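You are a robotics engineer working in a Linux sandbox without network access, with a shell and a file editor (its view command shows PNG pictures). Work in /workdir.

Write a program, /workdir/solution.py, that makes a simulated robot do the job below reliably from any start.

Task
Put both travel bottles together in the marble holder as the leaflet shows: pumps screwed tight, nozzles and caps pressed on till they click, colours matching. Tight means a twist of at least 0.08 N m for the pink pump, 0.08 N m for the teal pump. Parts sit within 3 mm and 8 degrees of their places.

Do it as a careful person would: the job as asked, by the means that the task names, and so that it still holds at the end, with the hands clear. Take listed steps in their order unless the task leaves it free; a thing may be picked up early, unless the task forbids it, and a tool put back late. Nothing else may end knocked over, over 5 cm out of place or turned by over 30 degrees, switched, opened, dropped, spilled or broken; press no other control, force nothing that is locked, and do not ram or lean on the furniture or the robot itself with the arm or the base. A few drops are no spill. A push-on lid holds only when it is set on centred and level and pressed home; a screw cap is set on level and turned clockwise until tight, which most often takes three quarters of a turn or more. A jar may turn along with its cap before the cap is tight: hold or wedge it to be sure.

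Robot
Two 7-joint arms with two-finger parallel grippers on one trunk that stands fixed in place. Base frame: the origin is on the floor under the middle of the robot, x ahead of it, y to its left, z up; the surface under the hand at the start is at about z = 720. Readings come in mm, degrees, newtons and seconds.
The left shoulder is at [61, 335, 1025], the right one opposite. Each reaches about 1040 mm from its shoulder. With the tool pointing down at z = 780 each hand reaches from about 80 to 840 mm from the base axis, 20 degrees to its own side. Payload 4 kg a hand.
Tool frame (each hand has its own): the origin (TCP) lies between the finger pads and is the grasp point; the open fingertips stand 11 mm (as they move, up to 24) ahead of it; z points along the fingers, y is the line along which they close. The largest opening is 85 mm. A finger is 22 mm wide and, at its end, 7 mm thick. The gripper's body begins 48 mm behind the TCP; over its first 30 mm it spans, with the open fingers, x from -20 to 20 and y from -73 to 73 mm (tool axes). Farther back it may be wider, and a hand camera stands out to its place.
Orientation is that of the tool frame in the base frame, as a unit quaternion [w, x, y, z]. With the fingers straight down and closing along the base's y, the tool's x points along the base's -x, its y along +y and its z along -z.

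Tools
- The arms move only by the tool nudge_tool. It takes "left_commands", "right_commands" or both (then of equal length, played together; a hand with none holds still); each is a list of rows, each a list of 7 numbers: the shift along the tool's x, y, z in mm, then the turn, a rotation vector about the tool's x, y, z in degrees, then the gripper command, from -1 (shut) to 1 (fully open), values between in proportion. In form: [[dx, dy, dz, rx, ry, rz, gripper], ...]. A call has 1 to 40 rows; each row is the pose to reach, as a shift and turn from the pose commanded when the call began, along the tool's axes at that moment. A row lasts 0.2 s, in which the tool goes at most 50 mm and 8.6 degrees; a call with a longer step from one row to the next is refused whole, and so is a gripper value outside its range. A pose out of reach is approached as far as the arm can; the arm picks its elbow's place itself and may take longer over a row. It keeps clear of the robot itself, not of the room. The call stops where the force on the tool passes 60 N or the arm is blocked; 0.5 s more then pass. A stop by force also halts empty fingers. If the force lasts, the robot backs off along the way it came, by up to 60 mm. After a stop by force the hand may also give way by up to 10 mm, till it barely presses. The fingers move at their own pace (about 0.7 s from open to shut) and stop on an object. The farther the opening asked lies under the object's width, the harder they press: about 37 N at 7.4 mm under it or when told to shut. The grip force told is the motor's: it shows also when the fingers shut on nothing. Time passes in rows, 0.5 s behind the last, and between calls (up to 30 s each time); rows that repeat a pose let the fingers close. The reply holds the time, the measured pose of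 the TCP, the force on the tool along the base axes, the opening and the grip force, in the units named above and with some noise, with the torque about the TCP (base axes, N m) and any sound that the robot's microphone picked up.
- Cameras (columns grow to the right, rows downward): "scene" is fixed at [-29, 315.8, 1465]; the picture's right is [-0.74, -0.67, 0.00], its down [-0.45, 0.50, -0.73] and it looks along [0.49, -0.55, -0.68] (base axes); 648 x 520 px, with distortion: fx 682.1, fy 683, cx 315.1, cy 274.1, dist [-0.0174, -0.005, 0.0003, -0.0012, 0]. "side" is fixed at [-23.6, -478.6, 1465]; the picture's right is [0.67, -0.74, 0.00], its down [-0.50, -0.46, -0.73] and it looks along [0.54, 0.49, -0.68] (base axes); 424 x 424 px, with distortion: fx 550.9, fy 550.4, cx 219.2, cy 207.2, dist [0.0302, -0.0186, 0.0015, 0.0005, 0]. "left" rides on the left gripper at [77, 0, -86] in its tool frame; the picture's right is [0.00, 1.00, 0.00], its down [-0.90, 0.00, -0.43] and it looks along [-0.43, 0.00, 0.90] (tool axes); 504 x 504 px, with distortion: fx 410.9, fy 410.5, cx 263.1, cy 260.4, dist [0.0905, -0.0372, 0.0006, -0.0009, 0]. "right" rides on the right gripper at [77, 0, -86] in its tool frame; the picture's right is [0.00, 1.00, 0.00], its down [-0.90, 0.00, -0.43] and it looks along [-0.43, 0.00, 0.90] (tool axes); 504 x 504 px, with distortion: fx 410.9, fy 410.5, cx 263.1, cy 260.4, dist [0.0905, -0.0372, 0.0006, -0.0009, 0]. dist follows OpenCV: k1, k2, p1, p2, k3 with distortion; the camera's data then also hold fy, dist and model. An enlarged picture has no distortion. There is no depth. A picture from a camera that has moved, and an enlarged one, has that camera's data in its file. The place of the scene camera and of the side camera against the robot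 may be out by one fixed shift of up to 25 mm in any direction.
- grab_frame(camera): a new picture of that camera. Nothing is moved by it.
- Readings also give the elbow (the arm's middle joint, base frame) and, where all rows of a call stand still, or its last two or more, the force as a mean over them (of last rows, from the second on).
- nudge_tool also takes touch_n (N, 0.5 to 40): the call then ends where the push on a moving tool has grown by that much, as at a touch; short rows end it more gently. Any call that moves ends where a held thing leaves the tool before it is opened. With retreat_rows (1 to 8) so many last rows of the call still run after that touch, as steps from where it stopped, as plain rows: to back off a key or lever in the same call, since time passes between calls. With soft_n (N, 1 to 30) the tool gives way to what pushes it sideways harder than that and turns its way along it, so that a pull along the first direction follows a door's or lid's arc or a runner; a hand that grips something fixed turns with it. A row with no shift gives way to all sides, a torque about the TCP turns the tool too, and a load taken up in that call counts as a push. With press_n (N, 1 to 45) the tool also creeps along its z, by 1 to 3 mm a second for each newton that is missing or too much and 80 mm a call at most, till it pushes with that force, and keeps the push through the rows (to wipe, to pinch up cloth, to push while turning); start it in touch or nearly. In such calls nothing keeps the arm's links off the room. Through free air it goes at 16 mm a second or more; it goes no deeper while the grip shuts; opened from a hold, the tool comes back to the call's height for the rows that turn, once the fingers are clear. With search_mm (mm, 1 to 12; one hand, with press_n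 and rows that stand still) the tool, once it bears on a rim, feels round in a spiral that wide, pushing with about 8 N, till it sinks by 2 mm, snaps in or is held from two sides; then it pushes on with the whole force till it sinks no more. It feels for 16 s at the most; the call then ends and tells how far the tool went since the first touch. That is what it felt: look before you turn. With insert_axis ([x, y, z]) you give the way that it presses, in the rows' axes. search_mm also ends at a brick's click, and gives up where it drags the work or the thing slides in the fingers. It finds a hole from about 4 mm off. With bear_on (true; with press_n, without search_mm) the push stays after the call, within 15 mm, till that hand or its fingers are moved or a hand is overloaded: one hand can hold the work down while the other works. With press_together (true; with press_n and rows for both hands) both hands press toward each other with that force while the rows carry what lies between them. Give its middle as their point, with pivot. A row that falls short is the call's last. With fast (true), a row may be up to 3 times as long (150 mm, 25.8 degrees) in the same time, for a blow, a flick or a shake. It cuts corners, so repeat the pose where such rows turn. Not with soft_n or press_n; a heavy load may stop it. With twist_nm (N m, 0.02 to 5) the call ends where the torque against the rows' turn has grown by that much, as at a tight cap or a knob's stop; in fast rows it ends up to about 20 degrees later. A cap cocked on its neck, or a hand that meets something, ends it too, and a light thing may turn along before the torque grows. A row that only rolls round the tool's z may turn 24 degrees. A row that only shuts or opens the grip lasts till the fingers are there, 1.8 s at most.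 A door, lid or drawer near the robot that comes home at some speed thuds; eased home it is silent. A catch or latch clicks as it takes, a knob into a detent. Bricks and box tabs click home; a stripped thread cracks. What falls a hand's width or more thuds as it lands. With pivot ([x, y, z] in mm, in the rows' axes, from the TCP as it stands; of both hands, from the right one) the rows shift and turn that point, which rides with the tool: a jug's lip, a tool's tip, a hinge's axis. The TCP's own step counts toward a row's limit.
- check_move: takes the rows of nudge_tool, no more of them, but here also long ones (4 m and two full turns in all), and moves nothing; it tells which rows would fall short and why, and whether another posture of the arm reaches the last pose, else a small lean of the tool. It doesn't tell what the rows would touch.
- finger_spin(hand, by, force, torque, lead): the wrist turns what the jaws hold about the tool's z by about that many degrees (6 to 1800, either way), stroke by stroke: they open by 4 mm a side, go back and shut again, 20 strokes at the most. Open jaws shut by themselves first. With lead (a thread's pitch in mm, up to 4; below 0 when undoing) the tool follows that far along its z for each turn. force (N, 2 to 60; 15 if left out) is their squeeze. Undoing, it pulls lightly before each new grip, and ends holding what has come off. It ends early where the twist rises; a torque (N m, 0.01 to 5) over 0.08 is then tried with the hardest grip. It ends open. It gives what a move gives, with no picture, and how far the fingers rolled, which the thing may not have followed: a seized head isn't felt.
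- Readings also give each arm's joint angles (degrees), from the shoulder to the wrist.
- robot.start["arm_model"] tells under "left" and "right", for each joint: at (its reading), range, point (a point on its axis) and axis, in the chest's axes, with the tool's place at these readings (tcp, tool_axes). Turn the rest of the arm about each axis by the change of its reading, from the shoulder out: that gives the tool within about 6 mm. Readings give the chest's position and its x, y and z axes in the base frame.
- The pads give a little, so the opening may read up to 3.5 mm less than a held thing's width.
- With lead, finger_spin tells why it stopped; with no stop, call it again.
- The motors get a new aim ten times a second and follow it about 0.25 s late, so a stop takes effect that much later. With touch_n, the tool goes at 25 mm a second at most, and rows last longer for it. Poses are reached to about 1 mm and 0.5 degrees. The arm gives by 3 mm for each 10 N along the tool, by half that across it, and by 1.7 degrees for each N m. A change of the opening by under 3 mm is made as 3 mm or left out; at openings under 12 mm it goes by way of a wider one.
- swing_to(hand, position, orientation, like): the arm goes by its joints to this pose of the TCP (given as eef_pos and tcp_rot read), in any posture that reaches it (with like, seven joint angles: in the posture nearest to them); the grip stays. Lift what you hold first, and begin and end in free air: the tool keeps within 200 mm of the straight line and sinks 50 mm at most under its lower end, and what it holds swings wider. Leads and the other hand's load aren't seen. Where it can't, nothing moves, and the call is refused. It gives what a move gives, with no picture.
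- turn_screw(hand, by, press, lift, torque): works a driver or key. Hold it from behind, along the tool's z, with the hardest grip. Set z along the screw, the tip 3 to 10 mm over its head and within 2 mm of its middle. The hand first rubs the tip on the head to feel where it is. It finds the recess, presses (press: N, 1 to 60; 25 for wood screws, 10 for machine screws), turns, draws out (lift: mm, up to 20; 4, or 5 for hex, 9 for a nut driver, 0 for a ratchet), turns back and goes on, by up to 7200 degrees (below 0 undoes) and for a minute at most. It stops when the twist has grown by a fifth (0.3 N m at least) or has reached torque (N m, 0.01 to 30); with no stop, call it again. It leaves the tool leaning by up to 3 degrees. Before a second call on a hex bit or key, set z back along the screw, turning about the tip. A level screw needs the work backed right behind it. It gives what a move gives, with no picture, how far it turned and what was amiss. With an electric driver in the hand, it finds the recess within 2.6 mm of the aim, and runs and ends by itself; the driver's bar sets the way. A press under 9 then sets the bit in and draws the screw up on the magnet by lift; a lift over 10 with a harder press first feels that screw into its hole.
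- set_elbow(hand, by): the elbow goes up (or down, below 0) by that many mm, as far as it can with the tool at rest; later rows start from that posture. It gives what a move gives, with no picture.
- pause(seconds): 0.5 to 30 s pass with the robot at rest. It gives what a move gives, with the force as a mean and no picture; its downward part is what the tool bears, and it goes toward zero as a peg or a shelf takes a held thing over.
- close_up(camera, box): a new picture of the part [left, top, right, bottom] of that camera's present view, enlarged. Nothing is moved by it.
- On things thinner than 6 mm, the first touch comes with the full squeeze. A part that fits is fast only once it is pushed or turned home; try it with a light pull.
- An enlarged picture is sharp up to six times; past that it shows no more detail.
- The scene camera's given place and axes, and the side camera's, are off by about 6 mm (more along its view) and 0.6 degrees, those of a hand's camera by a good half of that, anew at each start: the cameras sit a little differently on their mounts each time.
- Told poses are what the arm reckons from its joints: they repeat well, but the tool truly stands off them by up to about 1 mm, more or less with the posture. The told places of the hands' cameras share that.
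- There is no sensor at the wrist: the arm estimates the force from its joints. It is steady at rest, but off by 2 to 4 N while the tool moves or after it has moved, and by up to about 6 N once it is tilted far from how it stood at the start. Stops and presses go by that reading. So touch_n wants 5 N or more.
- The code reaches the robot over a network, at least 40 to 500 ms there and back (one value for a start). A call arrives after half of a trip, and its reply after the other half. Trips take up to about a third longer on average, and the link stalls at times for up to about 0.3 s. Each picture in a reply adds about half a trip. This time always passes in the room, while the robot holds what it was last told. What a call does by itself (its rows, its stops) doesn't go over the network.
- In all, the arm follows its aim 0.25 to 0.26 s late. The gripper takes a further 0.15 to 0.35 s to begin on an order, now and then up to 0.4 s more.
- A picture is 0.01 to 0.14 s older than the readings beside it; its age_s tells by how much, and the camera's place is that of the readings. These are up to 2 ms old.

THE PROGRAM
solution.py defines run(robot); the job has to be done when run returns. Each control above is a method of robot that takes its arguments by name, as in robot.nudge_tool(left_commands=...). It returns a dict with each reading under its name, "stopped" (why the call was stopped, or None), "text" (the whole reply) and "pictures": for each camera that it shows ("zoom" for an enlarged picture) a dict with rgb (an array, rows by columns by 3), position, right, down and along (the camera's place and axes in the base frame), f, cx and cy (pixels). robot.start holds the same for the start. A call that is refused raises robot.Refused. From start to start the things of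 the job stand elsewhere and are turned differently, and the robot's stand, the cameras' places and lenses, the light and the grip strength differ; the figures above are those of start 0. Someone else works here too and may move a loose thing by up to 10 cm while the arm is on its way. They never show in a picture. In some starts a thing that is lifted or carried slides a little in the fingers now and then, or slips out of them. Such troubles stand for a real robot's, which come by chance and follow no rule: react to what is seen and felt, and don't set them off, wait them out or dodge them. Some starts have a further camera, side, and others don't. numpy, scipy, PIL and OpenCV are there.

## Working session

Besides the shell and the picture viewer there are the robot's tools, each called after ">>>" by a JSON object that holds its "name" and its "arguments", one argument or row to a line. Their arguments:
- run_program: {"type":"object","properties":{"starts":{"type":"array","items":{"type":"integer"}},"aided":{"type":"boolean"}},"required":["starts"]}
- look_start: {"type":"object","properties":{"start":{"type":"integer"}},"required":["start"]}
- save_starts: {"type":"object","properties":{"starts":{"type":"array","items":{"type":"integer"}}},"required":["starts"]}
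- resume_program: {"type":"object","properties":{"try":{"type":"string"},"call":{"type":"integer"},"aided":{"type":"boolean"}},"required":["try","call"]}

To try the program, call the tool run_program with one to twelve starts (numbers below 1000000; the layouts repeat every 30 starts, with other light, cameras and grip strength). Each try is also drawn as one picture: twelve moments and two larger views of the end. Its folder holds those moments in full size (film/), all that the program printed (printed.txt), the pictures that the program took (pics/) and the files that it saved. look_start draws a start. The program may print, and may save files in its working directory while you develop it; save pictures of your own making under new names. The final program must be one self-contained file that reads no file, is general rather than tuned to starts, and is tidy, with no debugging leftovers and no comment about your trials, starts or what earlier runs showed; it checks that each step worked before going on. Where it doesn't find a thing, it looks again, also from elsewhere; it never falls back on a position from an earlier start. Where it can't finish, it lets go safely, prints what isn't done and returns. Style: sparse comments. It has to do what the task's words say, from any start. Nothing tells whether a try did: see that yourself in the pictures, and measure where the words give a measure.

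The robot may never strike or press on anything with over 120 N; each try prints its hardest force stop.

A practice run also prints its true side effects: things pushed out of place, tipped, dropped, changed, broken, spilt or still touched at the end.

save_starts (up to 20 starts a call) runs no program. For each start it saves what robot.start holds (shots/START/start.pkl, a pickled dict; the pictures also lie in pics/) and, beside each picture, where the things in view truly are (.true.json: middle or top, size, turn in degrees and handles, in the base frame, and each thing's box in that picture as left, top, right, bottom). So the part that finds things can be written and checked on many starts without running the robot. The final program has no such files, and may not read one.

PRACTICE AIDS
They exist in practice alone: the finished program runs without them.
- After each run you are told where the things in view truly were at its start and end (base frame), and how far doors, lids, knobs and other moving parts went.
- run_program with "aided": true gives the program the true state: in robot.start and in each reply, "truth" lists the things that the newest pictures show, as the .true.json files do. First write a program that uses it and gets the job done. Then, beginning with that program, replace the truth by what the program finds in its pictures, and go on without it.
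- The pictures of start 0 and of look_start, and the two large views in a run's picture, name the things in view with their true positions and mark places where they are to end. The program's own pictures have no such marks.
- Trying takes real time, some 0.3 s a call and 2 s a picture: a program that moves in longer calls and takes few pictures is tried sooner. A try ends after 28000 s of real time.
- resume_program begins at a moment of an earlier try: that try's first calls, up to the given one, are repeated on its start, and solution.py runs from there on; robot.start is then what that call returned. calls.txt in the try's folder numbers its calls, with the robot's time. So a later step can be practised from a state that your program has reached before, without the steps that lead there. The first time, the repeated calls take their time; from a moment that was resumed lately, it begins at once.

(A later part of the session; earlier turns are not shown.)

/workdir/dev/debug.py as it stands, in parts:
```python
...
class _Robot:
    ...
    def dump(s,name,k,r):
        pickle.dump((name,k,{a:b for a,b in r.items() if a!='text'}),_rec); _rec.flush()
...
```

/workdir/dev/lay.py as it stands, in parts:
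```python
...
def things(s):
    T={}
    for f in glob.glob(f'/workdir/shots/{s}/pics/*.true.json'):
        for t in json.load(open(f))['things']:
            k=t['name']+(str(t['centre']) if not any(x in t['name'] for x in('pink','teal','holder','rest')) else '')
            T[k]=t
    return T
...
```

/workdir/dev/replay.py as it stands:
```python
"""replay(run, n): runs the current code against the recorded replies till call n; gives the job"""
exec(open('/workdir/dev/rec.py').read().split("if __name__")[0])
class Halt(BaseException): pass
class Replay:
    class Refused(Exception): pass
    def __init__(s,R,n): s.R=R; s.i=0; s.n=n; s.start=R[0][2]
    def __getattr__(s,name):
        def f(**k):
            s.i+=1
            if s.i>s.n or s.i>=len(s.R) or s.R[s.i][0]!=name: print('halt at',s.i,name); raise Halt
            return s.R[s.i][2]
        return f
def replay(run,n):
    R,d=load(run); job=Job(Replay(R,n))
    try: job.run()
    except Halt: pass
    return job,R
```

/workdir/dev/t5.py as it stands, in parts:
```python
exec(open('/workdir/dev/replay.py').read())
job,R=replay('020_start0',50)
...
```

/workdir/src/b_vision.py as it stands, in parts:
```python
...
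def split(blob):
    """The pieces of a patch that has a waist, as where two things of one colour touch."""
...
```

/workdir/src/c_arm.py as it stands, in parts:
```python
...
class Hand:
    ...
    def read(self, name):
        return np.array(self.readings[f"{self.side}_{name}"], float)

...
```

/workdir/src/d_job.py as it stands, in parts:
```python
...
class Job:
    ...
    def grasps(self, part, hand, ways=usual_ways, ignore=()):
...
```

```bash
cd /workdir; cat src/b_vision.py | sed -n 1,440p
```

```text
# ---------------------------------------------------------------- vision

class Lens:
    """How a hand camera truly sits on its mount: shift and turn in its own axes."""

    def __init__(self):
        self.error = np.zeros(6)
        self.calibrated = False
        self.casts = []

    @property
    def white(self):
        return np.median(self.casts, 0) if self.casts else np.zeros(2)


class View:
    """One picture, freed of distortion and colour cast."""

    def __init__(self, picture, lens):
        self.lens, self.f = lens, picture["f"]
        self.centre = np.array([picture["cx"], picture["cy"]], float)
        self.K = np.array([[self.f, 0, picture["cx"]], [0, self.f, picture["cy"]], [0, 0, 1]])
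        u, _, vt = np.linalg.svd(np.array([picture["right"], picture["down"], picture["along"]], float))
        self.told = u @ vt, np.array(picture["position"], float)
        rgb = np.asarray(picture["rgb"])
        self.size = np.array(rgb.shape[1::-1])
        self.valid = np.ones(rgb.shape[:2], np.uint8)
        if "dist" in picture:
            K = self.K.copy()
            K[1, 1] = picture.get("fy", self.f)
            maps = cv2.initUndistortRectifyMap(K, np.array(picture["dist"], float), None, self.K,
                                               rgb.shape[1::-1], cv2.CV_32FC1)
            rgb = cv2.remap(rgb, *maps, cv2.INTER_LINEAR, borderMode=cv2.BORDER_REPLICATE)
            self.valid = cv2.remap(self.valid, *maps, cv2.INTER_NEAREST)
        self.valid = cv2.erode(self.valid, np.ones((5, 5)), borderValue=0)
        self.rgb = cv2.GaussianBlur(rgb, (0, 0), .7)
        self.outlines, self.blind = {}, []

    def tint(self):
        x = self.rgb.astype(np.float32) + 10
        return np.log(x[..., ::2] / x[..., 1:2])

    def learn_white(self):
        tint = self.tint()
        grey = (abs(tint - self.lens.white).max(2) < .2) & (self.rgb[..., 1] > 40)
        if grey.mean() > .1:
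            self.lens.casts.append(np.median(tint[grey], 0))

    @cached_property
    def masks(self):
        a, b = np.moveaxis(self.tint() - self.lens.white, 2, 0)
        return {"pink": (a + .65 * b > .25) & (b > .02), "teal": a < -.2, "wood": (b < -.22) & (a > .1)}

    def pose(self):
        R, p = self.told
        return spin(self.lens.error[3:]) @ R, p + self.lens.error[:3] @ R

    def lowered(self, height):
        """As if taken from lower down, so that what rests at that height seems to be on the table."""
        view = copy(self)
        view.told = self.told[0], self.told[1] - UP * height
        view.__dict__.pop("sightings", None)
        return view

    def project(self, points, pose=None):
        R, p = pose or self.pose()
        q = (points - p) @ R.T
        return q[..., :2] / np.maximum(q[..., 2:], 1) * self.f + self.centre

    def scale(self, point):
        """Millimetres per pixel at a point."""
        R, p = self.pose()
        return max((point - p) @ R[2], 1) / self.f

    def shows(self, point, border=10):
        q = self.project(point)
        return (q > border).all() and (q < self.size - border).all()

    def channel(self, colour):
        r, g, b = np.moveaxis(self.rgb.astype(np.float32), 2, 0)
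        r, b = r * np.exp(-self.lens.white[0]), b * np.exp(-self.lens.white[1])
        if colour == "white":
            return np.log(np.minimum(np.minimum(r, g), b) + 10)
        return {"pink": r - g + .65 * (b - g), "teal": g - r, "wood": r - b}[colour]

    @cached_property
    def whiteness(self):
        return self.channel("white")

    def blobs(self, colour):
        mask = cv2.morphologyEx(self.masks[colour].astype(np.uint8), cv2.MORPH_CLOSE, np.ones((3, 3)))
        mask = cv2.morphologyEx(mask, cv2.MORPH_OPEN, np.ones((2, 2)), anchor=(0, 0))
        contours = cv2.findContours(np.roll(mask, (1, 1), (0, 1)), cv2.RETR_EXTERNAL, cv2.CHAIN_APPROX_NONE)[0]
        return [c[:, 0] for c in contours if cv2.contourArea(c) > 40]

    def outline(self, colour):
        """Points on the edges of that colour's patches, to a fraction of a pixel."""
        if colour not in self.outlines:
            level, found = self.channel(colour), [np.zeros((0, 2))]
            steps = np.arange(-4, 4.01, .25)
            for blob in self.blobs(colour):
                p = gaussian_filter1d(blob.astype(float), 2, axis=0, mode="wrap")
                n = unit(np.roll(p, -1, 0) - np.roll(p, 1, 0))[:, ::-1] * [-1, 1]
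                profile = sample(level, p[:, None] + steps[:, None] * n[:, None])
                fall = np.maximum(profile[:, :-4] - profile[:, 4:], 0)
                fall = np.maximum(fall - .6 * fall.max(1, keepdims=True), 0)
                edge = p + n * (fall @ steps[2:-2] / (fall.sum(1) + 1e-9))[:, None]
                found.append(edge[self.valid[blob[:, 1], blob[:, 0]] > 0])
            self.outlines[colour] = uncovered(np.vstack(found), self.blind)
        return self.outlines[colour]

    def tube(self, pump, reach):
        """Where a thin white line runs within reach of a pump's tube, and its contrast."""
        q = self.project(pump.place(TUBE))
        across = unit(q[-1] - q[0])[::-1] * [-1, 1] / self.scale(pump.place(TUBE[5]))
        steps = np.arange(-reach - 4, reach + 4.01, .25)
        profile = gaussian_filter1d(sample(self.whiteness, q[:, None] + steps[:, None] * across), 3, axis=1)
        ridge = profile[:, 16:-16] - np.maximum(profile[:, :-32], profile[:, 32:])
        crest = np.maximum(ridge - .5 * ridge.max(1, keepdims=True), 0)
        return q + (crest @ steps[16:-16] / (crest.sum(1) + 1e-9))[:, None] * across, ridge.max(1)

    def tube_end(self, pump):
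        """How much longer than expected a pump's tube looks in front of its bottle; None if it doesn't show."""
        steps = np.arange(-16, 16.01, .25)
        across = unit(np.cross(pump.R[:, 2], pump.p - self.pose()[1]))
        line = pump.place(np.outer(pump.shape.foot + steps, -UP))
        redness = self.tint()[..., 0] * (1 if pump.colour == "pink" else -1)
        profile = sum(sample(redness, self.project(line + across * side)) for side in (-.8, 0, .8)) / 3
        rise = np.convolve(profile, np.sign(np.arange(16, -17, -1)) / 16, "valid")
        return steps[16 + rise.argmax()] if rise.max() > .15 else None

    def reversed(self, part):
        """Whether a cap or nozzle shows its open end where the closed one should be, or the other way round."""
        facing = unit(self.pose()[1] - part.p) @ part.R[:, 2]
        end, level = np.sign(facing) * part.shape.foot, np.log(self.rgb.sum(2, dtype=float) + 30)
        *inner, rim = [sample(level, self.project(part.place(cylinder(r, end, end)))) for r in END_RINGS[part.kind]]
        hollow = np.percentile(abs(np.array(inner) - np.median(rim)), 75) > .2
        return abs(facing) > .35 and hollow == (facing > 0)

    @cached_property
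    def sightings(self):
        """For each colour and kind: how well each blob matches each resting pose, and where that would be."""
        R, p = pose = self.pose()
        found = {}
        for colour in self.masks:
            for blob in [piece for blob in self.blobs(colour) for piece in [blob] + split(blob)]:
                if not self.valid[blob[:, 1], blob[:, 0]].all():
                    continue
                hull = cv2.convexHull(blob.astype(np.float32))
                area, middle = area_and_middle(hull)
                ray = np.r_[(middle - self.centre) / self.f, 1] @ R
                if ray[2] > -.3:
                    continue
                for kind in ("rest",) if colour == "wood" else PARTS + ("label",):
                    rows = []
                    for _, z, points in RESTING[kind]:
                        spot = p + ray * (z - p[2]) / ray[2]
                        model = cv2.convexHull(self.project(points + spot, pose).astype(np.float32))
                        size, centre = area_and_middle(model)
                        if not rows and not .3 < area / size < 3:
                            break
                        moved = (model + (middle - centre)).astype(np.float32)
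                        both = cv2.intersectConvexConvex(hull, moved)[0]
                        through = np.r_[(2 * middle - centre - self.centre) / self.f, 1] @ R
                        rows.append([both / (area + size - both), *(p + through * (z - p[2]) / through[2])])
                    if rows and max(r[0] for r in rows) > .65:
                        found.setdefault((colour, kind), []).append(rows)
        return {key: np.array(rows) for key, rows in found.items()}


def resting_poses(shape):
    poses = [(turned(yaw), TABLE + shape.foot) for yaw in shape.standing]
    poses += [(turned(yaw, 90), TABLE + shape.radius) for yaw in shape.lying]
    return [(R, z, np.vstack(shape.solids) @ R.T) for R, z in poses]


RESTING = {kind: resting_poses(shape) for kind, shape in KINDS.items()}


def sample(image, q):
    return map_coordinates(image, [q[..., 1], q[..., 0]], order=1, mode="nearest")


def split(blob):
    """The pieces of a patch that has a waist, as where two things of one colour touch."""
    corner = blob.min(0) - 1
    mask = cv2.fillPoly(np.zeros(np.ptp(blob, axis=0)[::-1] + 3, np.uint8), [blob - corner], 1)
    depth = cv2.distanceTransform(mask, cv2.DIST_L2, 5)
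    for level in np.arange(2, depth.max() - 1.5):
        cores = cv2.connectedComponents(np.uint8(depth > level))[1]
        deep = np.unique(cores[depth > level + 1.5])
        if len(deep) > 1:
            nearest = distance_transform_edt(~np.isin(cores, deep), return_indices=True)[1]
            owner = cores[tuple(nearest)] * mask
            return [np.argwhere(owner == core)[:, ::-1] + corner for core in deep]
    return []


def area_and_middle(polygon):
    m = cv2.moments(polygon)
    area = max(m["m00"], 1e-6)
    return area, np.array([m["m10"], m["m01"]]) / area


def candidates(views, colour, kind, tolerance):
    """Poses on the table that at least two views agree on, as (score, thing), best first."""
    seen = [(v, v.sightings[colour, kind]) for v in views if (colour, kind) in v.sightings]
    if len(seen) < 2:
        return []
    found = []
    for k, (R, _, _) in enumerate(RESTING[kind]):
        seeds = np.vstack([rows[:, k] for _, rows in seen])
        for seed in seeds[seeds[:, 0] > .7]:
            votes = []
            for view, rows in seen:
                match = rows[:, k, 0] - .1 * (norm(rows[:, k, 1:] - seed[1:]) / tolerance) ** 2
                if match.max() > .65:
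                    votes.append((match.max() - .65, rows[match.argmax(), k, 1:], view))
            if len(votes) > 1:
                weights = np.array([v[0] for v in votes]) ** 2
                p = np.average([v[1] for v in votes], 0, weights)
                found.append((weights.sum(), Thing(colour, kind, R, p), [v[2] for v in votes]))
    kept = []
    for score, thing, voters in sorted(found, key=lambda f: -f[0]):
        if any(norm(thing.p - other.p) < 20 for _, other in kept):
            continue
        if kind == "pump":
            ways = thing, thing.at(turned(180) @ thing.R, thing.p)
            contrast = [np.mean([np.median(v.tube(way, 5)[1]) for v in voters]) for way in ways]
            if max(contrast) < .12:
                continue
            score, thing = 1.5 * score, ways[np.argmax(contrast)]
        kept.append((score, thing))
    return kept


def find(views, tolerance, allowed):
    """The best match for each thing of the job, by (colour, kind); no two share a place."""
    keys = [(c, k) for c in COLOURS for k in PARTS] + [("wood", "rest")]
    rivals = [c for key in keys for c in candidates(views, *key, tolerance) if allowed(c[1].p)]
    labels = [[c for c in candidates(views, colour, "label", tolerance) if allowed(c[1].p)] for colour in COLOURS]
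    found, best = {}, 0
    for a, pink in labels[0]:
        for b, teal in labels[1]:
            yaw = bearing(teal.p - pink.p)
            if (abs(norm(teal.p - pink.p) - 80) < 4 + tolerance / 2 and a + b > best
                    and all(abs(wrap(t.yaw - yaw, 180)) < 16 for t in (pink, teal))):
                best, R = a + b, turned(yaw)
                found["marble", "holder"] = Thing("marble", "holder", R, (pink.p + teal.p) / 2 - R @ LABEL)
    taken = []
    for score, thing in sorted(rivals, key=lambda r: -r[0]):
        if score < .04 or any(t.colour == thing.colour and norm((t.p - thing.p)[:2]) < 16 for t in taken):
            continue
        taken.append(thing)
        found.setdefault((thing.colour, thing.kind), thing)
    return found


def outside(corners, q):
    """Signed distance of image points from the convex hull of the corners."""
    hull = corners[cv2.convexHull(corners.astype(np.float32), returnPoints=False)[:, 0]]
    n = unit(np.roll(hull, -1, 0) - hull)[:, ::-1] * [1, -1]
    return (q @ n.T - (hull * n).sum(1)).max(1)


def uncovered(q, covers):
    for corners in covers:
        q = q[outside(corners, q) > 0]
    return q


def fit(views, things, spreads, change, gates=(5, 2.5, 1.2, .7)):
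    """Fits outlines of things to the views. change(x) sets their poses from deviations with these spreads."""
    spreads = np.array(spreads, float)
    x = np.zeros(len(spreads))

    def distances(view, pose, group, colour, q):
        return np.min([outside(view.project(s, pose), q) for t in group for c, s in t.solids() if c == colour], 0)

    def residuals(x):
        change(x * spreads)
        poses = {view: view.pose() for view in views}
        parts = [x]
        for view, group, colour, q, scale, weight in edges:
            if colour == "white":
                a, b = view.project(group[0].place(TUBE[[0, -1]]), poses[view])
                d = (q - a) @ (unit(b - a)[::-1] * [-1, 1])
            else:
                d = distances(view, poses[view], group, colour, q)
            d = d * scale / (gate / 3)
            parts.append(np.sign(d) * np.sqrt(np.log1p(d * d)) * weight)
        return np.concatenate(parts)

    groups = []
    for thing in things:
        stack = next((g for g in groups if norm((g[0].p - thing.p)[:2]) < 8 and g[0].colour == thing.colour), None)
        stack.append(thing) if stack else groups.append([thing])
    for gate in gates:
        change(x * spreads)
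        edges = []
        for view in views:
            for group in groups:
                if not view.shows(group[0].p, -100):
                    continue
                scale = view.scale(group[0].p)
                for colour in {c for t in group for c, _ in t.solids()}:
                    q = view.outline(colour)
                    q = q[abs(distances(view, view.pose(), group, colour, q)) * scale < gate]
                    if len(q) > 15:
                        edges.append((view, group, colour, q[::len(q) // 70 + 1], scale, .7))
                if group[0].kind == "pump" and len(group) == 1:
                    q, contrast = view.tube(group[0], max(gate, 1.5) + 1)
                    if (contrast > .1).sum() > 4:
                        edges.append((view, group, "white", q[contrast > .1], scale, 1.0))
        x = least_squares(residuals, x, max_nfev=6, jac=lambda x: slopes(residuals, x)).x
    change(x * spreads)
    return x * spreads


def slopes(function, x):
    here = function(x)
    return np.array([(function(x + step) - here) / 1e-3 for step in np.eye(len(x)) * 1e-3]).T


def agreement(views, thing, others=(), within=.8):
    """The share of a thing's outline that the best view shows where it should be."""
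    best = 0.0
    for view in views:
        if not view.shows(thing.p, -50):
            continue
        scale, hits = view.scale(thing.p), []
        solids = [(c, view.project(s)) for t in (thing, *others) for c, s in t.solids()]
        for i, (colour, corners) in enumerate(solids[:len(thing.solids())]):
            hull = cv2.convexHull(corners.astype(np.float32))[:, 0]
            hull = np.vstack([hull, hull[:1]])
            along = np.r_[0, np.cumsum(norm(np.diff(hull, axis=0)))]
            at = np.arange(0, along[-1], 1 / scale)
            q = np.c_[np.interp(at, along, hull[:, 0]), np.interp(at, along, hull[:, 1])]
            q = uncovered(q, [cover for _, cover in solids[:i] + solids[i + 1:]] + view.blind)
            edge = view.outline(colour)
            hits.append(cKDTree(edge).query(q)[0] < within / scale + .5 if len(edge) else np.zeros(len(q)))
        best = max(best, np.concatenate(hits).mean() if sum(map(len, hits)) else 0.0)
    return best


def settle(views, things, lens=None, gates=(5, 2.5, 1.2, .7)):
    """Refines things that rest on the table; with a lens, its mounting too."""
    first = [(t.R, t.p) for t in things]

    def change(x):
        for thing, (R, p), (dx, dy, turn) in zip(things, first, x.reshape(-1, 3)):
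            thing.R, thing.p = turned(turn) @ R, p + [dx, dy, 0]
        if lens:
            lens.error = x[-6:].copy()

    fit(views, things, [10, 10, 15] * len(things) + [3, 3, 3, .5, .5, .5] * bool(lens), change, gates)


def stereo(a, b):
    """Points on edges above the table, from two views side by side."""
    if (b.pose()[1] - a.pose()[1]) @ a.pose()[0][0] < 0:
        a, b = b, a
    (R, p), (_, q) = a.pose(), b.pose()
    right = unit(q - p)
    down = unit(np.cross(R[2], right))
    common = np.array([right, down, np.cross(right, down)])
    span = int(a.f * norm(q - p) / 150 / 16 + 1) * 16
    images = [cv2.warpPerspective(v.rgb, a.K @ common @ v.pose()[0].T @ np.linalg.inv(v.K), tuple(map(int, a.size)),
                                  borderMode=cv2.BORDER_REPLICATE) for v in (a, b)]
    matcher = cv2.StereoSGBM_create(0, span, 5, 600, 2400, 1, 31, 15, 60, 1, cv2.STEREO_SGBM_MODE_HH)
    shift = matcher.compute(*[cv2.copyMakeBorder(i, 0, 0, span, 0, cv2.BORDER_REPLICATE) for i in images])
    shift = shift[:, span:] / 16
    texture = abs(cv2.Sobel(np.log(images[0].astype(np.float32) + 15), -1, 1, 0)).max(2) / 8
    v, u = np.nonzero((shift > 8) & (texture > .02) & (np.arange(a.size[0]) - shift > 8))
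    depth = a.f * norm(q - p) / shift[v, u]
    points = p + (np.c_[(np.c_[u, v] - a.centre) / a.f, np.ones(len(u))] * depth[:, None]) @ common
    points = points[points[:, 2] > TABLE + 16]
    cells, count = np.unique(np.round(points / 3), axis=0, return_counts=True)
    return cells[count > 1] * 3


class Clutter:
    """Whatever else stands on the table: loose points, and leaning boards as planes."""

    def __init__(self, pairs):
        clouds = [c for c in (stereo(a, b) for a, b in pairs) if len(c)]
        points = np.vstack(clouds + [np.zeros((0, 3))])
        support = sum((cKDTree(c / [1, 1, 1.5]).query(points / [1, 1, 1.5])[0] < 6 for c in clouds), 0)
        self.boards = []
        tall = points[points[:, 2] > TABLE + 80]
        random = np.random.default_rng(0)
        while len(tall) > 300 and len(self.boards) < 3:
            a, b, c = tall[random.integers(len(tall), size=(3, 400))]
            normals = unit(np.cross(b - a, c - a))
            normals *= np.sign(normals[:, 2:])
            near = abs(tall @ normals.T - (a * normals).sum(1)) < 3
            on = near[:, (near.sum(0) * (abs(normals[:, 2] - .6) < .25)).argmax()]
            if on.sum() < 200:
                break
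            middle = tall[on].mean(0)
            n = np.linalg.svd(tall[on] - middle, full_matrices=False)[2][2]
            n *= np.sign(n[2])
            along = unit(np.cross(UP, n))
            ends = np.percentile((tall[on] - middle) @ along, [1, 99]) + [-50, 50]
            if abs(n[2] - .6) < .25:
                self.boards.append((middle, n, along, ends))
            tall = tall[abs((tall - middle) @ n) > 7]
        self.points = points[(support > 1) & (points[:, 2] < TABLE + 80) & self.in_front(points)]

    def in_front(self, points):
        free = np.ones(np.shape(points)[:-1], bool)
        for middle, n, along, (lo, hi) in self.boards:
            s = (points - middle) @ along
            free &= ((points - middle) @ n > 9) | (s < lo) | (s > hi)
        return free

    def forget(self, things):
        """Drops the points that belong to things whose places are tracked."""
        known = cKDTree(np.vstack([t.place(t.shape.skin)[:, :2] for t in things]))
        self.points = self.points[known.query(self.points[:, :2])[0] > 12]

    def surface(self):
        dense = self.points[cKDTree(self.points).query_ball_point(self.points, 12, return_length=True) > 14]
        parts = [dense - [0, 0, drop] for drop in range(0, 80, 6)]
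        for middle, n, along, (lo, hi) in self.boards:
            rise = np.cross(n, along) / np.cross(n, along)[2]
            s, z = np.meshgrid(np.arange(lo, hi, 10), np.arange(TABLE, TABLE + 275, 8) - middle[2])
            parts.append(middle + s.reshape(-1, 1) * along + z.reshape(-1, 1) * rise)
        points = np.vstack(parts)
        return np.unique(np.round(points[points[:, 2] >= TABLE] / 3), axis=0) * 3
```

```bash
cd /workdir; sed -n 335,352p runs/027_start18/log.txt | cut -c1-330; cat dev/rec.py | head -20; cat dev/reach.py; grep -h -o "row [0-9]*: [a-z ',]*" runs/0[2-3]*/log.txt | sed 's/row [0-9]*: //' | sort | uniq -c
```

```text
  . #223  l  513.7 [279.7, -76.8, 867.4] F [-0.5, 1.0, -2.7] Mz -0.35 w 37.2 J [34, 32, -8, 114, -51, 40, 122] 
 pick <teal pump [275.6, -84.7, 733.4] y-120 l90.0> G(105,left,P([270.0, -94.3, 746.8],-120,45),41) 
  . #224  l  516.2 [280.4, -77.2, 867.5] F [-0.7, -0.1, 0.1] Mz -0.05 w 37.2 J [73, 32, 17, 99, -12, 50, 69] 
  . #225  l  520.7 [274.9, -86.2, 867.4] F [-1.6, 0.2, -2.9] Mz -0.16 w 37.2 J [89, 37, 42, 98, -30, 56, -6] 
  . #226  l  525.1 [269.8, -94.2, 866.5] F [-1.0, 0.1, 0.9] Mz -0.14 w 37.2 J [96, 42, 54, 98, -38, 61, -90] 
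  . #227  l  528.8 [269.9, -94.4, 866.6] F [-3.2, -3.1, -1.2] Mz 0.1 w 37.2 J [94, 60, 29, 65, 8, 91, -133] 
  recheck left <teal pump [275.6, -84.7, 733.4] y-120 l90.0> False
   . #228 pic
   -> True <teal pump [273.1, -81.7, 733.4] y-119 l90.0> | agree tpum:1.00 pcap:1.00 pnoz:1.00
  . #229  l  530.1 [267.7, -91.5, 866.7] F [-2.3, -3.2, -2.1] Mz 0.19 w 37.2 J [93, 59, 29, 65, 7, 91, -133] 
  . #230  l  531.6 [267.7, -91.5, 866.6] F [-2.4, -3.1, -2.0] Mz 0.18 w 41.2 J [93, 59, 29, 65, 7, 91, -133] 
  . #231  l {'touch_n': 8} 536.7 [267.6, -91.5, 847.0] F [-0.4, -2.2, -0.4] Mz -0.01 w 41.2 J [62, 68, -46, 64, 56, 110, -168] {'left hand out of reach, approached as far as the arm can': 'row 8 (row 8: the arm would meet the other arm; short by 6.0 mm and 0.0 degrees)'}
  !! the hand met something at the teal pump
recover
 . #232  l  538.1 [267.6, -91.5, 847.0] F [-0.7, -2.3, -0.4] Mz -0.01 w 49.3 J [62, 68, -46, 64, 56, 110, -168] 
 . #233  l  539.3 [267.4, -91.2, 866.1] F [-2.4, -2.7, -1.5] Mz 0.04 w 49.3 J [63, 65, -43, 64, 53, 110, -166] 
mount [teal,pump]
 pick <teal pump [273.1, -81.7, 733.4] y-119 l90.0> G(101,left,P([268.5, -89.9, 748.0],-119,35),41) 
import sys,pickle,glob,re
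exec(''.join(open(f'/workdir/src/{n}.py').read() for n in('a_shapes','b_vision','c_arm','d_job')))
def load(run):
    d=glob.glob(f'/workdir/runs/{run}')[0]; R=[]
    with open(d+'/rec.pkl','rb') as f:
        while True:
            try: R.append(pickle.load(f))
            except Exception: break
    return R,d
def lenses(R,d):
    L={'left':Lens(),'right':Lens()}; n=0
    for name,k,r in R:
        if name=='grab_frame' and n<21: n+=1; View(r['pictures'][k['camera']],L[k['camera']]).learn_white()
    side=None
    for line in open(d+'/log.txt'):
        m=re.match(r'\s*calibrate (\w+)',line)
        if m: side=m[1]
        m=re.match(r'\s*->  \[(.*?)\]\[(.*?)\]',line)
        if m and side: L[side].error=np.array([float(x) for x in (m[1].replace(',',' ')+' '+m[2]).split()]); side=None
    return L
exec(open('/workdir/dev/rec.py').read().split("if __name__")[0])
import json,glob,pickle
class Rb:
    def __init__(s,st): s.start=st
for n in range(30):
    st=pickle.load(open(f'/workdir/shots/{n}/start.pkl','rb'))
    T={}
    for f in glob.glob(f'/workdir/shots/{n}/pics/*.true.json'):
        j=json.load(open(f))
        for t in (j if isinstance(j,list) else j.get('things',j)): T.setdefault(t['name'],t)
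    if n==0: print(T.get('marble bottle holder'),st['arm_model']['right']['range'])
    h=T.get('marble bottle holder')
    if not h: print(n,'-'); continue
    p=np.array(h['centre']); yaw=h['yaw']
    hands=[Hand(Rb(st),s) for s in('left','right')]
    out=[]
    for c in COLOURS:
        q=p+turned(yaw)@POCKET[c]; q[2]=TABLE+150
        out.append([round(hd.ease(Pose(q,bearing(q-hd.shoulder)+180,0.))) for hd in hands])
    print(n,p,yaw,out,np.round(hands[1].shoulder),np.round(hands[1].links))
      8 the arm would meet the other arm
```

```bash
cd /workdir; ls runs/031_start59; cat > dev/hold.py <<'E'
import glob,re,sys
for d in sorted(glob.glob('/workdir/runs/'+sys.argv[1])):
    try: t=open(d+'/log.txt').read()
    except: continue
    m=re.findall(r'<marble holder \[(.*?)\] y(-?\d+)',t)
    if len(m)<3: continue
    a=[float(x) for x in m[0][0].split(',')];b=[float(x) for x in m[-1][0].split(',')]
    ys=[int(y) for _,y in m]; 
    seq=[]
    for y in ys:
        dy=(y-ys[0]+180)%360-180
        if not seq or abs(dy-seq[-1])>1: seq.append(dy)
    print(d.split('/')[-1],round(b[0]-a[0]),round(b[1]-a[1]),seq)
E
python dev/hold.py '0[23][67 1]*'
```

```text
calls.txt
film
film.png
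log.txt
pics
printed.txt
rec.pkl
solution.py
021_start0 -1 1 [0, -2, 0]
021_start15 5 0 [0, -4]
021_start20 -6 2 [0, -4]
021_start3 0 8 [0, -2]
021_start4 -2 0 [0, -2]
021_start7 0 0 [0]
026_start1 7 0 [0, -4]
026_start2 5 4 [0, 2, -1]
026_start22 0 -4 [0, -2, 0, -2]
026_start9 -1 -4 [0, 2, 0]
027_start12 -2 -1 [0, -3]
027_start13 -2 2 [0]
027_start14 -1 0 [0]
027_start16 0 1 [0, -2]
027_start17 -1 0 [0, -3, -5]
027_start18 1 -5 [0, -2]
027_start21 7 4 [0, -5]
027_start23 0 8 [0, -4, -2]
027_start25 0 -4 [0, -2, 0]
027_start26 1 -6 [0]
027_start27 1 1 [0]
027_start28 -3 3 [0, 2, -1]
031_start31 2 -3 [0]
031_start32 -2 -1 [0]
031_start35 0 0 [0, -2, -4]
031_start36 -2 0 [0]
031_start38 -2 3 [0]
031_start39 -4 -1 [0]
031_start40 -1 -1 [0, -6]
031_start41 1 0 [0, 2]
031_start49 0 2 [0, -2, 0, -2]
031_start52 2 2 [0, 2, -3]
031_start54 16 4 [0, -8, -14]
031_start59 3 -3 [0]
```

```bash
cd /workdir; grep -n "marble holder\|twist_nm\|finger_spin\|^mount" runs/031_start54/log.txt | cut -c1-200 | head -60; grep -A1 "twist_nm" runs/031_start59/log.txt | cut -c1-220
```

```text
52: -> [[teal,cap],[teal,nozzle],[pink,pump],[wood,rest],[pink,bottle],[pink,cap],[marble,holder],[pink,nozzle],[teal,pump],[teal,bottle]] <marble holder [642.5, -206.8, 747.2] y97 l0.0> <teal pump [6
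90:mount [pink,bottle]
116:   -> True <marble holder [642.8, -206.4, 747.2] y97 l0.0>[] | agree mhol:1.00 mhol:1.00 mhol:.40
133:    -> True <marble holder [642.2, -207.0, 747.2] y97 l0.0>[<pink bottle [647.7, -246.6, 757.0] y-83 l0.0>] | agree mhol:.75 pbot:.90 mhol:.75 pbot:.90 mhol:.30 pbot:.90
136:mount [teal,bottle]
172:mount [teal,bottle]
197:   -> True <marble holder [642.9, -206.9, 747.2] y97 l0.0>[] | agree mhol:1.00 pbot:.61 mhol:1.00 pbot:.61 mhol:.38 pbot:.23
214:    -> True <marble holder [642.4, -207.2, 747.2] y97 l0.0>[<teal bottle [638.0, -167.1, 757.0] y-173 l0.0>] | agree mhol:.70 pbot:.09 tbot:.93 mhol:.70 pbot:.09 tbot:.93 mhol:.54 pbot:.07 tbot:.9
217:mount [pink,pump]
288:    -> True <marble holder [642.6, -208.2, 747.2] y97 l0.0>[<pink bottle [648.6, -247.5, 757.0] y-83 l0.0>] | agree mhol:.68 pbot:.89 tbot:.28 mhol:.68 pbot:.89 tbot:.28 mhol:.30 pbot:.90 tbot:.23
295:  . #200 finger_spin r {'by': 720, 'force': 15, 'torque': 0.15, 'lead': 3} 499.6 [647.2, -247.2, 817.1] F [-0.9, 1.6, 0.7] Mz 0.15 w 40.7 J [27, 55, 40, 71, -35, 66, -150] {'fingers rolled': '720.
296:  . #201 finger_spin r {'by': 360, 'force': 15, 'torque': 0.08, 'lead': 3} 526.3 [647.3, -245.4, 816.6] F [0.1, 0.9, -0.7] Mz 0.06 w 40.7 J [20, 52, 24, 71, -22, 61, -92] {'stopped': 'the twist at
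301:   . #205  r {'press_n': 13, 'twist_nm': 0.7} 535.0 [648.5, -246.3, 814.7] F [-4.5, 1.9, 13.1] Mz 0.34 w 26.8 J [22, 53, 29, 72, -26, 62, -110] 
309:   . #211  r {'press_n': 13, 'twist_nm': 0.7} 547.2 [650.7, -244.3, 815.1] F [-3.0, 1.5, 12.6] Mz 0.58 w 26.4 J [24, 54, 32, 71, -29, 62, -123] 
323:    -> True <marble holder [652.0, -202.8, 747.2] y89 l0.0>[<pink bottle [652.1, -242.6, 757.0] y-98 l0.0>] | agree mhol:.38 pbot:.81 tbot:.07 mhol:.19 pbot:.57 tbot:.11 mhol:.57 pbot:.83 tbot:.13
326:mount [teal,pump]
413:    -> True <marble holder [657.4, -203.1, 747.2] y83 l0.0>[<teal bottle [661.9, -163.0, 757.0] y174 l0.0>] | agree mhol:1.00 pbot:.61 tbot:.71 mhol:1.00 pbot:.61 tbot:.71 mhol:.49 pbot:.33 tbot:.
438:    -> True <marble holder [658.2, -203.3, 747.2] y83 l0.0>[<teal bottle [662.8, -163.4, 757.0] y173 l0.0>] | agree mhol:1.00 pbot:.26 tbot:.51 mhol:1.00 pbot:.26 tbot:.51 mhol:.35 pbot:.08 tbot:.
445:  . #291 finger_spin r {'by': 720, 'force': 15, 'torque': 0.15, 'lead': 3} 783.9 [662.2, -163.5, 816.5] F [-0.9, 1.9, -0.6] Mz 0.17 w 39.6 J [17, 55, 4, 62, -4, 64, -43] {'fingers rolled': '720.0'
446:  . #292 finger_spin r {'by': 360, 'force': 15, 'torque': 0.08, 'lead': 3} 811.4 [662.2, -163.5, 815.1] F [-1.5, 1.0, 0.0] Mz 0.17 w 40.5 J [11, 56, -10, 61, 8, 64, 15] {'stopped': 'the twist at t
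451:   . #296  r {'press_n': 13, 'twist_nm': 0.7} 819.7 [664.1, -163.0, 815.0] F [-4.2, -2.0, 12.5] Mz 0.45 w 26.8 J [13, 55, -5, 62, 5, 63, -3] 
465:    -> True <marble holder [658.3, -203.3, 747.2] y83 l0.0>[<teal bottle [662.9, -163.4, 757.0] y171 l0.0>] | agree mhol:1.00 pbot:.25 tbot:.85 mhol:1.00 pbot:.25 tbot:.85 mhol:.38 pbot:.10 tbot:.
468:mount [pink,nozzle]
491:   -> True <marble holder [657.9, -203.2, 747.2] y83 l0.0>[<pink bottle [652.2, -242.6, 757.0] y-99 l0.0>] | agree mhol:1.00 pbot:.58 tbot:.26 mhol:1.00 pbot:.58 tbot:.26 mhol:.22 pbot:.27 tbot:.1
513:    -> True <marble holder [658.1, -202.9, 747.2] y83 l0.0>[<pink bottle [652.5, -242.3, 757.0] y-98 l0.0>] | agree mhol:1.00 pbot:.69 tbot:.41 mhol:1.00 pbot:.69 tbot:.41 mhol:.21 pbot:.69 tbot:.
516:mount [teal,nozzle]
539:   -> False <marble holder [658.1, -202.9, 747.2] y83 l0.0>[<teal bottle [662.5, -162.9, 757.0] y171 l0.0>] | agree mhol:.98 pbot:.39 tbot:.36 mhol:.98 pbot:.39 tbot:.36 mhol:.34 pbot:.04 tbot:.37
552:    -> True <marble holder [657.8, -203.4, 747.2] y83 l0.0>[<teal bottle [662.3, -163.5, 757.0] y171 l0.0>] | agree mhol:1.00 pbot:.73 tbot:.84 mhol:1.00 pbot:.73 tbot:.84 mhol:.43 pbot:.37 tbot:.
558:   -> True <marble holder [657.9, -203.7, 747.2] y83 l0.0>[<teal bottle [662.3, -163.9, 757.0] y171 l0.0>] | agree mhol:.38 pbot:.00 tbot:.79 mhol:.38 pbot:.00 tbot:.79 mhol:.38 pbot:.00 tbot:.79
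581:    -> True <marble holder [658.1, -202.9, 747.2] y83 l0.0>[<teal bottle [662.8, -162.9, 757.0] y173 l0.0>] | agree mhol:.61 pbot:.00 tbot:.64 mhol:.61 pbot:.00 tbot:.66 mhol:.39 pbot:.00 tbot:.66
584:mount [pink,cap]
613:mount [pink,cap]
712:   -> True <marble holder [657.9, -203.0, 747.2] y83 l0.0>[<pink bottle [652.6, -242.6, 757.0] y-99 l0.0>] | agree mhol:.82 pbot:.52 tbot:.08 mhol:.82 pbot:.52 tbot:.08 mhol:.22 pbot:.52 tbot:.11
732:    -> True <marble holder [658.4, -202.9, 747.2] y83 l0.0>[<pink bottle [653.3, -242.6, 757.0] y-98 l0.0>] | agree mhol:1.00 pbot:.76 tbot:.35 mhol:1.00 pbot:.76 tbot:.35 mhol:.23 pbot:.76 tbot:.
735:mount [teal,cap]
786:   -> True <marble holder [657.8, -203.7, 747.2] y83 l0.0>[<teal bottle [662.9, -163.7, 757.0] y172 l0.0>] | agree mhol:.70 pbot:.23 tbot:.72 mhol:.70 pbot:.23 tbot:.72 mhol:.43 pbot:.05 tbot:.72
808:    -> True <marble holder [658.6, -203.3, 747.2] y83 l0.0>[<teal bottle [663.7, -163.4, 757.0] y171 l0.0>] | agree mhol:1.00 pbot:.33 tbot:.74 mhol:1.00 pbot:.33 tbot:.74 mhol:.36 pbot:.14 tbot:.
   . #173  r {'press_n': 13, 'twist_nm': 0.7} 390.9 [300.6, 55.5, 813.0] F [2.9, -1.1, 13.2] Mz 0.12 w 26.5 J [74, 38, 24, 104, -21, 42, -128] 
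   . #174  r  392.7 [300.5, 55.4, 813.2] F [0.2, -0.3, 1.4] Mz -0.03 w 39.2 J [74, 38, 24, 104, -21, 42, -128] 
--
   . #179  r {'press_n': 13, 'twist_nm': 0.7} 400.9 [300.9, 55.9, 814.3] F [3.2, -1.3, 13.5] Mz 0.15 w 26.5 J [74, 38, 24, 104, -21, 42, -128] 
   . #180  r  402.9 [300.9, 55.9, 814.5] F [1.6, -1.3, 2.1] Mz -0.01 w 39.2 J [74, 38, 24, 104, -21, 42, -128] 
--
   . #185  r {'press_n': 13, 'twist_nm': 0.7} 411.7 [301.1, 55.9, 813.0] F [2.1, 0.3, 12.9] Mz 0.09 w 26.5 J [74, 38, 24, 104, -22, 42, -128] 
   . #186  r  413.5 [301.0, 55.9, 813.1] F [0.7, 0.0, 1.7] Mz -0.08 w 39.2 J [74, 38, 24, 104, -22, 42, -128] 
--
   . #191  r {'press_n': 13, 'twist_nm': 0.7} 421.9 [301.2, 56.0, 813.4] F [3.0, -1.8, 13.2] Mz 0.09 w 26.5 J [74, 38, 24, 104, -22, 42, -127] 
   . #192  r  423.7 [301.2, 56.0, 813.5] F [0.5, -1.4, 2.4] Mz -0.07 w 39.2 J [74, 38, 24, 104, -22, 42, -127] 
--
   . #197  r {'press_n': 13, 'twist_nm': 0.7} 432.3 [300.8, 56.4, 812.4] F [3.0, -1.6, 13.3] Mz 0.16 w 26.5 J [74, 38, 24, 104, -22, 43, -128] 
   . #198  r  434.1 [300.8, 56.4, 812.6] F [0.3, -1.9, 2.4] Mz -0.02 w 39.2 J [74, 38, 24, 104, -22, 43, -128] 
--
   . #203  r {'press_n': 13, 'twist_nm': 0.7} 442.5 [301.0, 55.7, 812.6] F [1.8, -1.4, 13.5] Mz 0.18 w 26.5 J [74, 38, 24, 104, -22, 42, -128] 
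   . #204  r  444.5 [301.0, 55.7, 812.7] F [1.1, -0.7, 1.8] Mz 0.03 w 39.2 J [74, 38, 24, 104, -22, 42, -127] 
--
   . #209  r {'press_n': 13, 'twist_nm': 0.7} 453.0 [301.0, 55.8, 812.9] F [2.5, -0.1, 12.0] Mz 0.05 w 26.5 J [74, 38, 24, 104, -22, 42, -127] 
   . #210  r  454.6 [301.0, 55.7, 813.0] F [0.2, -0.8, 1.0] Mz -0.12 w 39.2 J [74, 38, 24, 104, -22, 42, -127] 
```

```bash
cd /workdir; awk '/^mount \[teal,pump\]/{c++} c>=1' runs/031_start40/log.txt | grep -v " pic$" | sed 's/, /,/g' | cut -c1-230 | head -90
```

```text
mount [teal,pump]
 pick <teal pump [591.0,-29.8,733.4] y60 l90.0> G(78,left,P([595.7,-21.7,748.0],60,35),41) 
  . #166  l  369.4 [631.3,40.5,867.8] F [0.5,-2.9,0.9] Mz -0.28 w 85.3 J [0,68,-40,44,2,81,100] 
  recheck left <teal pump [591.0,-29.8,733.4] y60 l90.0> False
   -> True <teal pump [586.1,-31.4,733.4] y55 l90.0> | agree tpum:.73 tnoz:1.00
  . #168  l  371.2 [591.3,-23.1,868.1] F [2.1,-1.5,-0.2] Mz -0.19 w 85.3 J [5,67,-40,48,2,78,98] 
  . #169  l  372.9 [591.5,-22.9,868.0] F [2.2,-1.6,-0.2] Mz -0.21 w 41.2 J [5,67,-40,48,2,78,98] 
  . #170  l {'touch_n': 8} 378.7 [591.1,-23.3,783.6] F [2.3,-1.5,1.9] Mz -0.46 w 41.2 J [5,73,-39,50,3,71,102] 
  recheck left <teal pump [586.1,-31.4,733.4] y55 l90.0> True
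   -> True <teal pump [586.1,-31.4,733.4] y55 l90.0> | agree tpum:1.00
  . #172  l  379.8 [591.2,-23.2,781.2] F [2.8,-1.3,2.8] Mz -0.43 w 41.2 J [5,73,-39,50,3,70,102] 
  . #173  l {'touch_n': 8} 382.5 [591.2,-23.8,747.6] F [1.9,-1.7,2.2] Mz -0.27 w 41.2 J [5,76,-39,50,4,68,103] 
  . #174  l  384.1 [591.4,-23.8,747.9] F [1.8,-1.9,2.5] Mz -0.26 w 26.7 J [5,76,-39,50,4,68,103] 
  -> True Grip([-0.7,0.0,17.1],55.0)
 set_on left
  . #175  l  386.5 [591.0,-24.1,859.2] F [1.7,-0.9,-0.1] Mz -0.27 w 26.7 J [5,67,-40,48,2,77,98] 
  . #176  l  391.5 [566.3,13.1,882.1] F [-0.6,-0.6,0.7] Mz -0.05 w 26.7 J [32,55,0,49,-1,86,-4] 
  . #177  l  396.4 [541.1,49.0,905.1] F [1.8,-1.9,0.1] Mz -0.42 w 26.7 J [1,52,-6,78,-50,76,-50] 
  check_grip left V
   ->  Grip([-0.5,-0.3,17.3],55.0) | agree tpum:.92
  check_from_side left V [<teal bottle [486.6,-98.5,757.0] y175 l0.0>]
   -> False <teal bottle [486.6,-98.5,757.0] y175 l0.0> | agree tbot:.38
  find_holder left teal
   . #179  l  399.6 [493.7,-40.9,993.1] F [0.4,-1.7,-0.4] Mz 0.0 w 26.7 J [49,38,18,62,-11,81,-111] 
   . #181  l  403.7 [507.3,-59.2,993.0] F [0.1,1.0,1.4] Mz -0.03 w 26.7 J [41,42,0,55,0,83,-39] 
   . #183  l  407.8 [491.9,-76.6,992.8] F [1.0,-1.3,-2.1] Mz 0.1 w 26.7 J [36,43,-18,54,12,84,32] 
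   . #185  l  411.9 [472.0,-63.9,992.7] F [1.5,-1.3,1.1] Mz 0.08 w 26.7 J [28,43,-36,60,23,83,104] 
   update [V,V,V,V] 4
    -> [[teal,nozzle],[wood,rest],[teal,cap],[pink,cap],[pink,nozzle]] 
   check_holder [V,V,V,V] teal
    -> True <marble holder [489.5,-58.3,747.2] y-95 l0.0>[<teal bottle [486.2,-99.4,757.0] y174 l0.0>] | agree mhol:.96 pbot:.78 tbot:.81 mhol:.96 pbot:.78 tbot:.81 mhol:.43 pbot:.32 tbot:.77
  . #187  l  418.5 [505.9,-8.0,949.2] F [1.4,0.2,1.3] Mz 0.14 w 26.7 J [32,39,-9,70,6,72,6] 
  . #188  l  424.3 [540.9,47.1,905.7] F [0.7,-2.1,0.8] Mz 0.03 w 26.7 J [1,52,-6,78,-50,76,-51] 
  check_grip left V
   ->  Grip([-0.5,-0.4,17.3],55.0) | agree tpum:.93
  check_from_side left V [<teal bottle [486.2,-99.4,757.0] y174 l0.0>]
   -> False <teal bottle [486.2,-99.4,757.0] y174 l0.0> | agree tbot:.41
  check_tube left V
   ->  Grip([-0.0,-0.4,16.6],55.4)
  . #190  l  427.6 [491.2,-87.1,897.2] F [1.5,-0.9,0.5] Mz -0.21 w 26.7 J [14,51,-9,84,-57,63,-54] 
  . #191  l  429.0 [491.5,-86.3,871.3] F [0.9,-2.2,1.3] Mz -0.15 w 26.7 J [14,53,-9,84,-58,61,-51] 
  work_in left P([491.3,-86.6,811.4],250,-55)
   . #192  l {'touch_n': 7} 433.6 [491.4,-86.7,811.2] F [0.9,-1.8,3.5] Mz -0.19 w 26.7 J [13,60,-10,84,-59,58,-45] 
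   -> True 
 . #193  l  434.9 [491.4,-86.8,809.1] F [0.5,-1.7,0.7] Mz -0.01 w 37.1 J [13,60,-10,84,-59,58,-45] 
 . #194  l  436.5 [491.3,-86.8,833.6] F [1.8,-0.4,-0.5] Mz -0.24 w 37.1 J [13,58,-10,84,-59,59,-47] 
 . #195  l  437.9 [491.1,-86.3,886.1] F [3.1,-2.9,-2.0] Mz -0.27 w 37.1 J [13,52,-9,84,-57,62,-53] 
 confirm left <teal pump [486.3,-99.4,801.8] y-110 l0.1>
  inspect left <teal pump [486.3,-99.4,801.8] y-110 l0.1>
   . #196  l  439.6 [491.0,-86.4,885.8] F [1.8,-3.2,-1.8] Mz -0.14 w 85.3 J [13,52,-10,84,-58,62,-52] 
   . #197  l  443.2 [520.6,-50.5,866.0] F [1.8,0.4,2.6] Mz -0.11 w 85.3 J [45,48,11,68,-10,65,-63] 
   . #199  l  444.7 [545.6,-94.2,865.0] F [-0.1,-0.4,-1.0] Mz 0.06 w 85.3 J [45,55,12,53,-10,73,-66] 
   check_holder [V,V] teal
    -> False <marble holder [489.5,-58.3,747.2] y-95 l0.0>[<teal bottle [486.2,-99.4,757.0] y174 l0.0>] | agree mhol:1.00 pbot:.35 tbot:.50 mhol:1.00 pbot:.35 tbot:.49 mhol:.29 pbot:.18 tbot:.49
   check_holder [V,V] teal
    -> True <marble holder [489.3,-58.7,747.2] y-94 l0.0>[<teal bottle [485.0,-101.1,757.0] y180 l0.0>] | agree mhol:1.00 pbot:.34 tbot:.74 mhol:1.00 pbot:.34 tbot:.74 mhol:.39 pbot:.18 tbot:.53
   ->  <teal pump [486.8,-99.9,801.1] y-105 l2.7> | agree tpum:.51 tpum:.43
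  find_holder left teal
   . #201  l  449.1 [492.7,-45.6,975.6] F [-0.1,-0.6,2.5] Mz -0.06 w 85.3 J [52,40,23,64,-15,79,-108] 
   . #203  l  453.1 [502.5,-59.4,975.4] F [0.3,-2.2,1.9] Mz 0.04 w 85.3 J [43,42,4,58,-3,80,-37] 
   . #205  l  457.2 [491.2,-71.2,975.4] F [1.8,-0.8,-0.4] Mz 0.02 w 85.3 J [37,42,-12,58,8,80,35] 
   . #207  l  461.3 [476.5,-62.9,975.3] F [2.2,-0.2,1.7] Mz 0.03 w 85.3 J [29,42,-30,62,20,80,106] 
   update [V,V,V,V] 4
    -> [[teal,nozzle],[teal,cap],[wood,rest]] 
   check_holder [V,V,V,V] teal
    -> False <marble holder [489.3,-58.7,747.2] y-94 l0.0>[<teal bottle [485.0,-101.1,757.0] y180 l0.0>] | agree mhol:.94 pbot:.78 tbot:.44 mhol:.94 pbot:.78 tbot:.44 mhol:.41 pbot:.32 tbot:.49
   !! the holder is not in sight
recover
mount [teal,pump]
 confirm left <teal pump [486.8,-99.9,801.1] y-105 l2.7>
  inspect left <teal pump [486.8,-99.9,801.1] y-105 l2.7>
   . #209  l  464.7 [432.5,-124.8,865.2] F [3.0,-0.4,1.5] Mz -0.12 w 85.3 J [35,51,-32,68,26,68,112] 
   . #211  l  466.2 [432.8,-75.1,865.4] F [1.0,-1.0,1.3] Mz -0.03 w 85.3 J [30,47,-33,78,26,63,113] 
   check_holder [V,V] teal
    -> True <marble holder [490.1,-58.1,747.2] y-95 l0.0>[<teal bottle [486.6,-100.1,757.0] y175 l0.0>] | agree mhol:.65 pbot:.25 tbot:.99 mhol:.65 pbot:.24 tbot:.99 mhol:.31 pbot:.05 tbot:.99
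   -> 0.38 <teal pump [486.2,-100.3,802.0] y-109 l2.8> | agree tpum:.90 tpum:.79
  -> 0.38 
 screw left <teal pump [486.2,-100.3,802.0] y-109 l2.8>
  . #213  l  468.5 [486.7,-99.4,865.5] F [0.7,0.7,0.2] Mz 0.06 w 85.3 J [31,53,-32,64,27,70,118] 
  . #214  l  470.1 [486.6,-99.6,865.9] F [1.0,0.8,0.6] Mz 0.06 w 40.9 J [31,53,-32,64,27,70,118] 
  . #215  l {'touch_n': 8} 473.5 [486.3,-100.4,822.3] F [0.6,0.3,3.7] Mz 0.09 w 40.9 J [31,56,-31,66,28,65,117] 
  . #216 finger_spin l {'by': 720,'force': 15,'torque': 0.15,'lead': 3} 533.7 [486.8,-98.9,818.1] F [1.2,0.1,1.8] Mz -0.02 w 40.3 J [29,57,-35,67,32,64,116] {'fingers rolled': '720.0','strokes': '5'}
  . #217 finger_spin l {'by': 360,'force': 15,'torque': 0.08,'lead': 3} 560.3 [486.4,-98.9,816.8] F [0.6,-0.7,1.4] Mz -0.02 w 40.3 J [35,54,-20,68,19,60,58] {'stopped': 'the twist at the wrist rose to the torque asked for','finger
  tighten left <teal pump [486.2,-100.3,802.0] y-109 l2.8>
   . #218  l  561.5 [486.7,-99.7,827.2] F [2.5,-1.7,0.7] Mz 0.06 w 40.3 J [35,54,-22,66,20,63,63] 
   . #219  l {'touch_n': 8} 563.1 [486.1,-100.1,815.4] F [0.4,-0.9,2.3] Mz 0.09 w 40.3 J [35,55,-22,67,20,62,62] 
   . #220  l  564.4 [486.4,-100.1,816.2] F [0.0,-0.5,2.0] Mz 0.04 w 26.7 J [35,54,-22,67,20,62,62] 
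   . #221  l {'press_n': 13,'twist_nm': 0.7} 567.4 [487.4,-100.6,815.8] F [0.0,-0.1,12.9] Mz 0.41 w 26.7 J [34,55,-25,67,23,62,74] 
   . #222  l  569.2 [487.6,-100.4,815.9] F [1.8,-1.9,0.8] Mz -0.01 w 39.7 J [34,55,-25,67,23,62,75] 
   -> 0.42 
```

```bash
cd /workdir; grep -n "no way" runs/031_start59/log.txt | head -2; grep -n -B12 "no way" runs/031_start59/log.txt | head -16 | cut -c1-200
cat > /tmp/t.py <<'E'
exec(open('/workdir/dev/replay.py').read())
import sys
job,R=replay('031_start59',int(sys.argv[1]))
import pickle
for h in job.hands: h.robot=None
pickle.dump((job.things,job.fixed,job.clutter.boards,job.footprint),open('/tmp/s59.pkl','wb')) if 0 else None
p=job.things['pink','bottle']; print(p.p,p.yaw)
for h in job.hands:
    for w in (usual_ways,odd_ways):
        for g in job.grasps(p,h,w): print(h.side,w.__name__,round(g.score),g.pose,g.opening,g.grip)
E
```

```text
154:  !! there is no way to take the pink bottle
158:  !! there is no way to take the pink bottle
142-   . #110  r {'touch_n': 8} 196.9 [625.4, -130.8, 747.8] F [2.1, -0.5, 5.1] Mz -0.17 w 35.2 J [42, 68, 16, 58, 19, 69, -120] 
143-   . #111  r  198.3 [625.3, -130.8, 747.9] F [2.1, -0.5, 5.4] Mz -0.18 w 26.8 J [42, 68, 16, 58, 19, 69, -120] 
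144-   -> True Grip([-0.7, -0.0, 17.1],55.0)
145-  put_down right
146-   . #112  r  201.9 [625.9, -130.0, 843.1] F [0.0, 0.5, 1.0] Mz -0.04 w 26.8 J [42, 60, 17, 57, 19, 77, -116] 
147-   . #113  r  204.1 [510.5, -91.9, 843.0] F [-0.2, -0.9, 4.5] Mz 0.11 w 26.8 J [56, 47, 14, 88, 27, 59, -121] 
148-   . #114  r  205.8 [510.9, -92.5, 783.2] F [0.4, 0.4, 4.2] Mz -0.07 w 26.8 J [56, 53, 15, 89, 27, 53, -125] 
149-   . #115  r {'touch_n': 6} 208.8 [510.3, -92.0, 748.0] F [0.7, -0.2, 5.0] Mz -0.01 w 26.8 J [56, 57, 14, 88, 28, 50, -128] 
150-   . #116  r  210.1 [510.2, -91.7, 747.2] F [1.3, -0.5, 2.6] Mz 0.09 w 36.8 J [56, 57, 14, 88, 28, 50, -128] 
151-   . #117  r  211.7 [510.3, -91.8, 772.2] F [1.6, -0.2, 2.0] Mz -0.06 w 36.8 J [56, 54, 14, 88, 28, 52, -126] 
152-   . #118  r  213.5 [510.4, -91.9, 867.8] F [0.5, 0.8, 0.5] Mz -0.11 w 36.8 J [56, 45, 15, 86, 27, 62, -120] 
153- make_room <pink bottle [669.0, -180.6, 737.0] y71 l90.0>
154:  !! there is no way to take the pink bottle
155-recover
156-mount [pink,bottle]
157- make_room <pink bottle [669.0, -180.6, 737.0] y71 l90.0>
```

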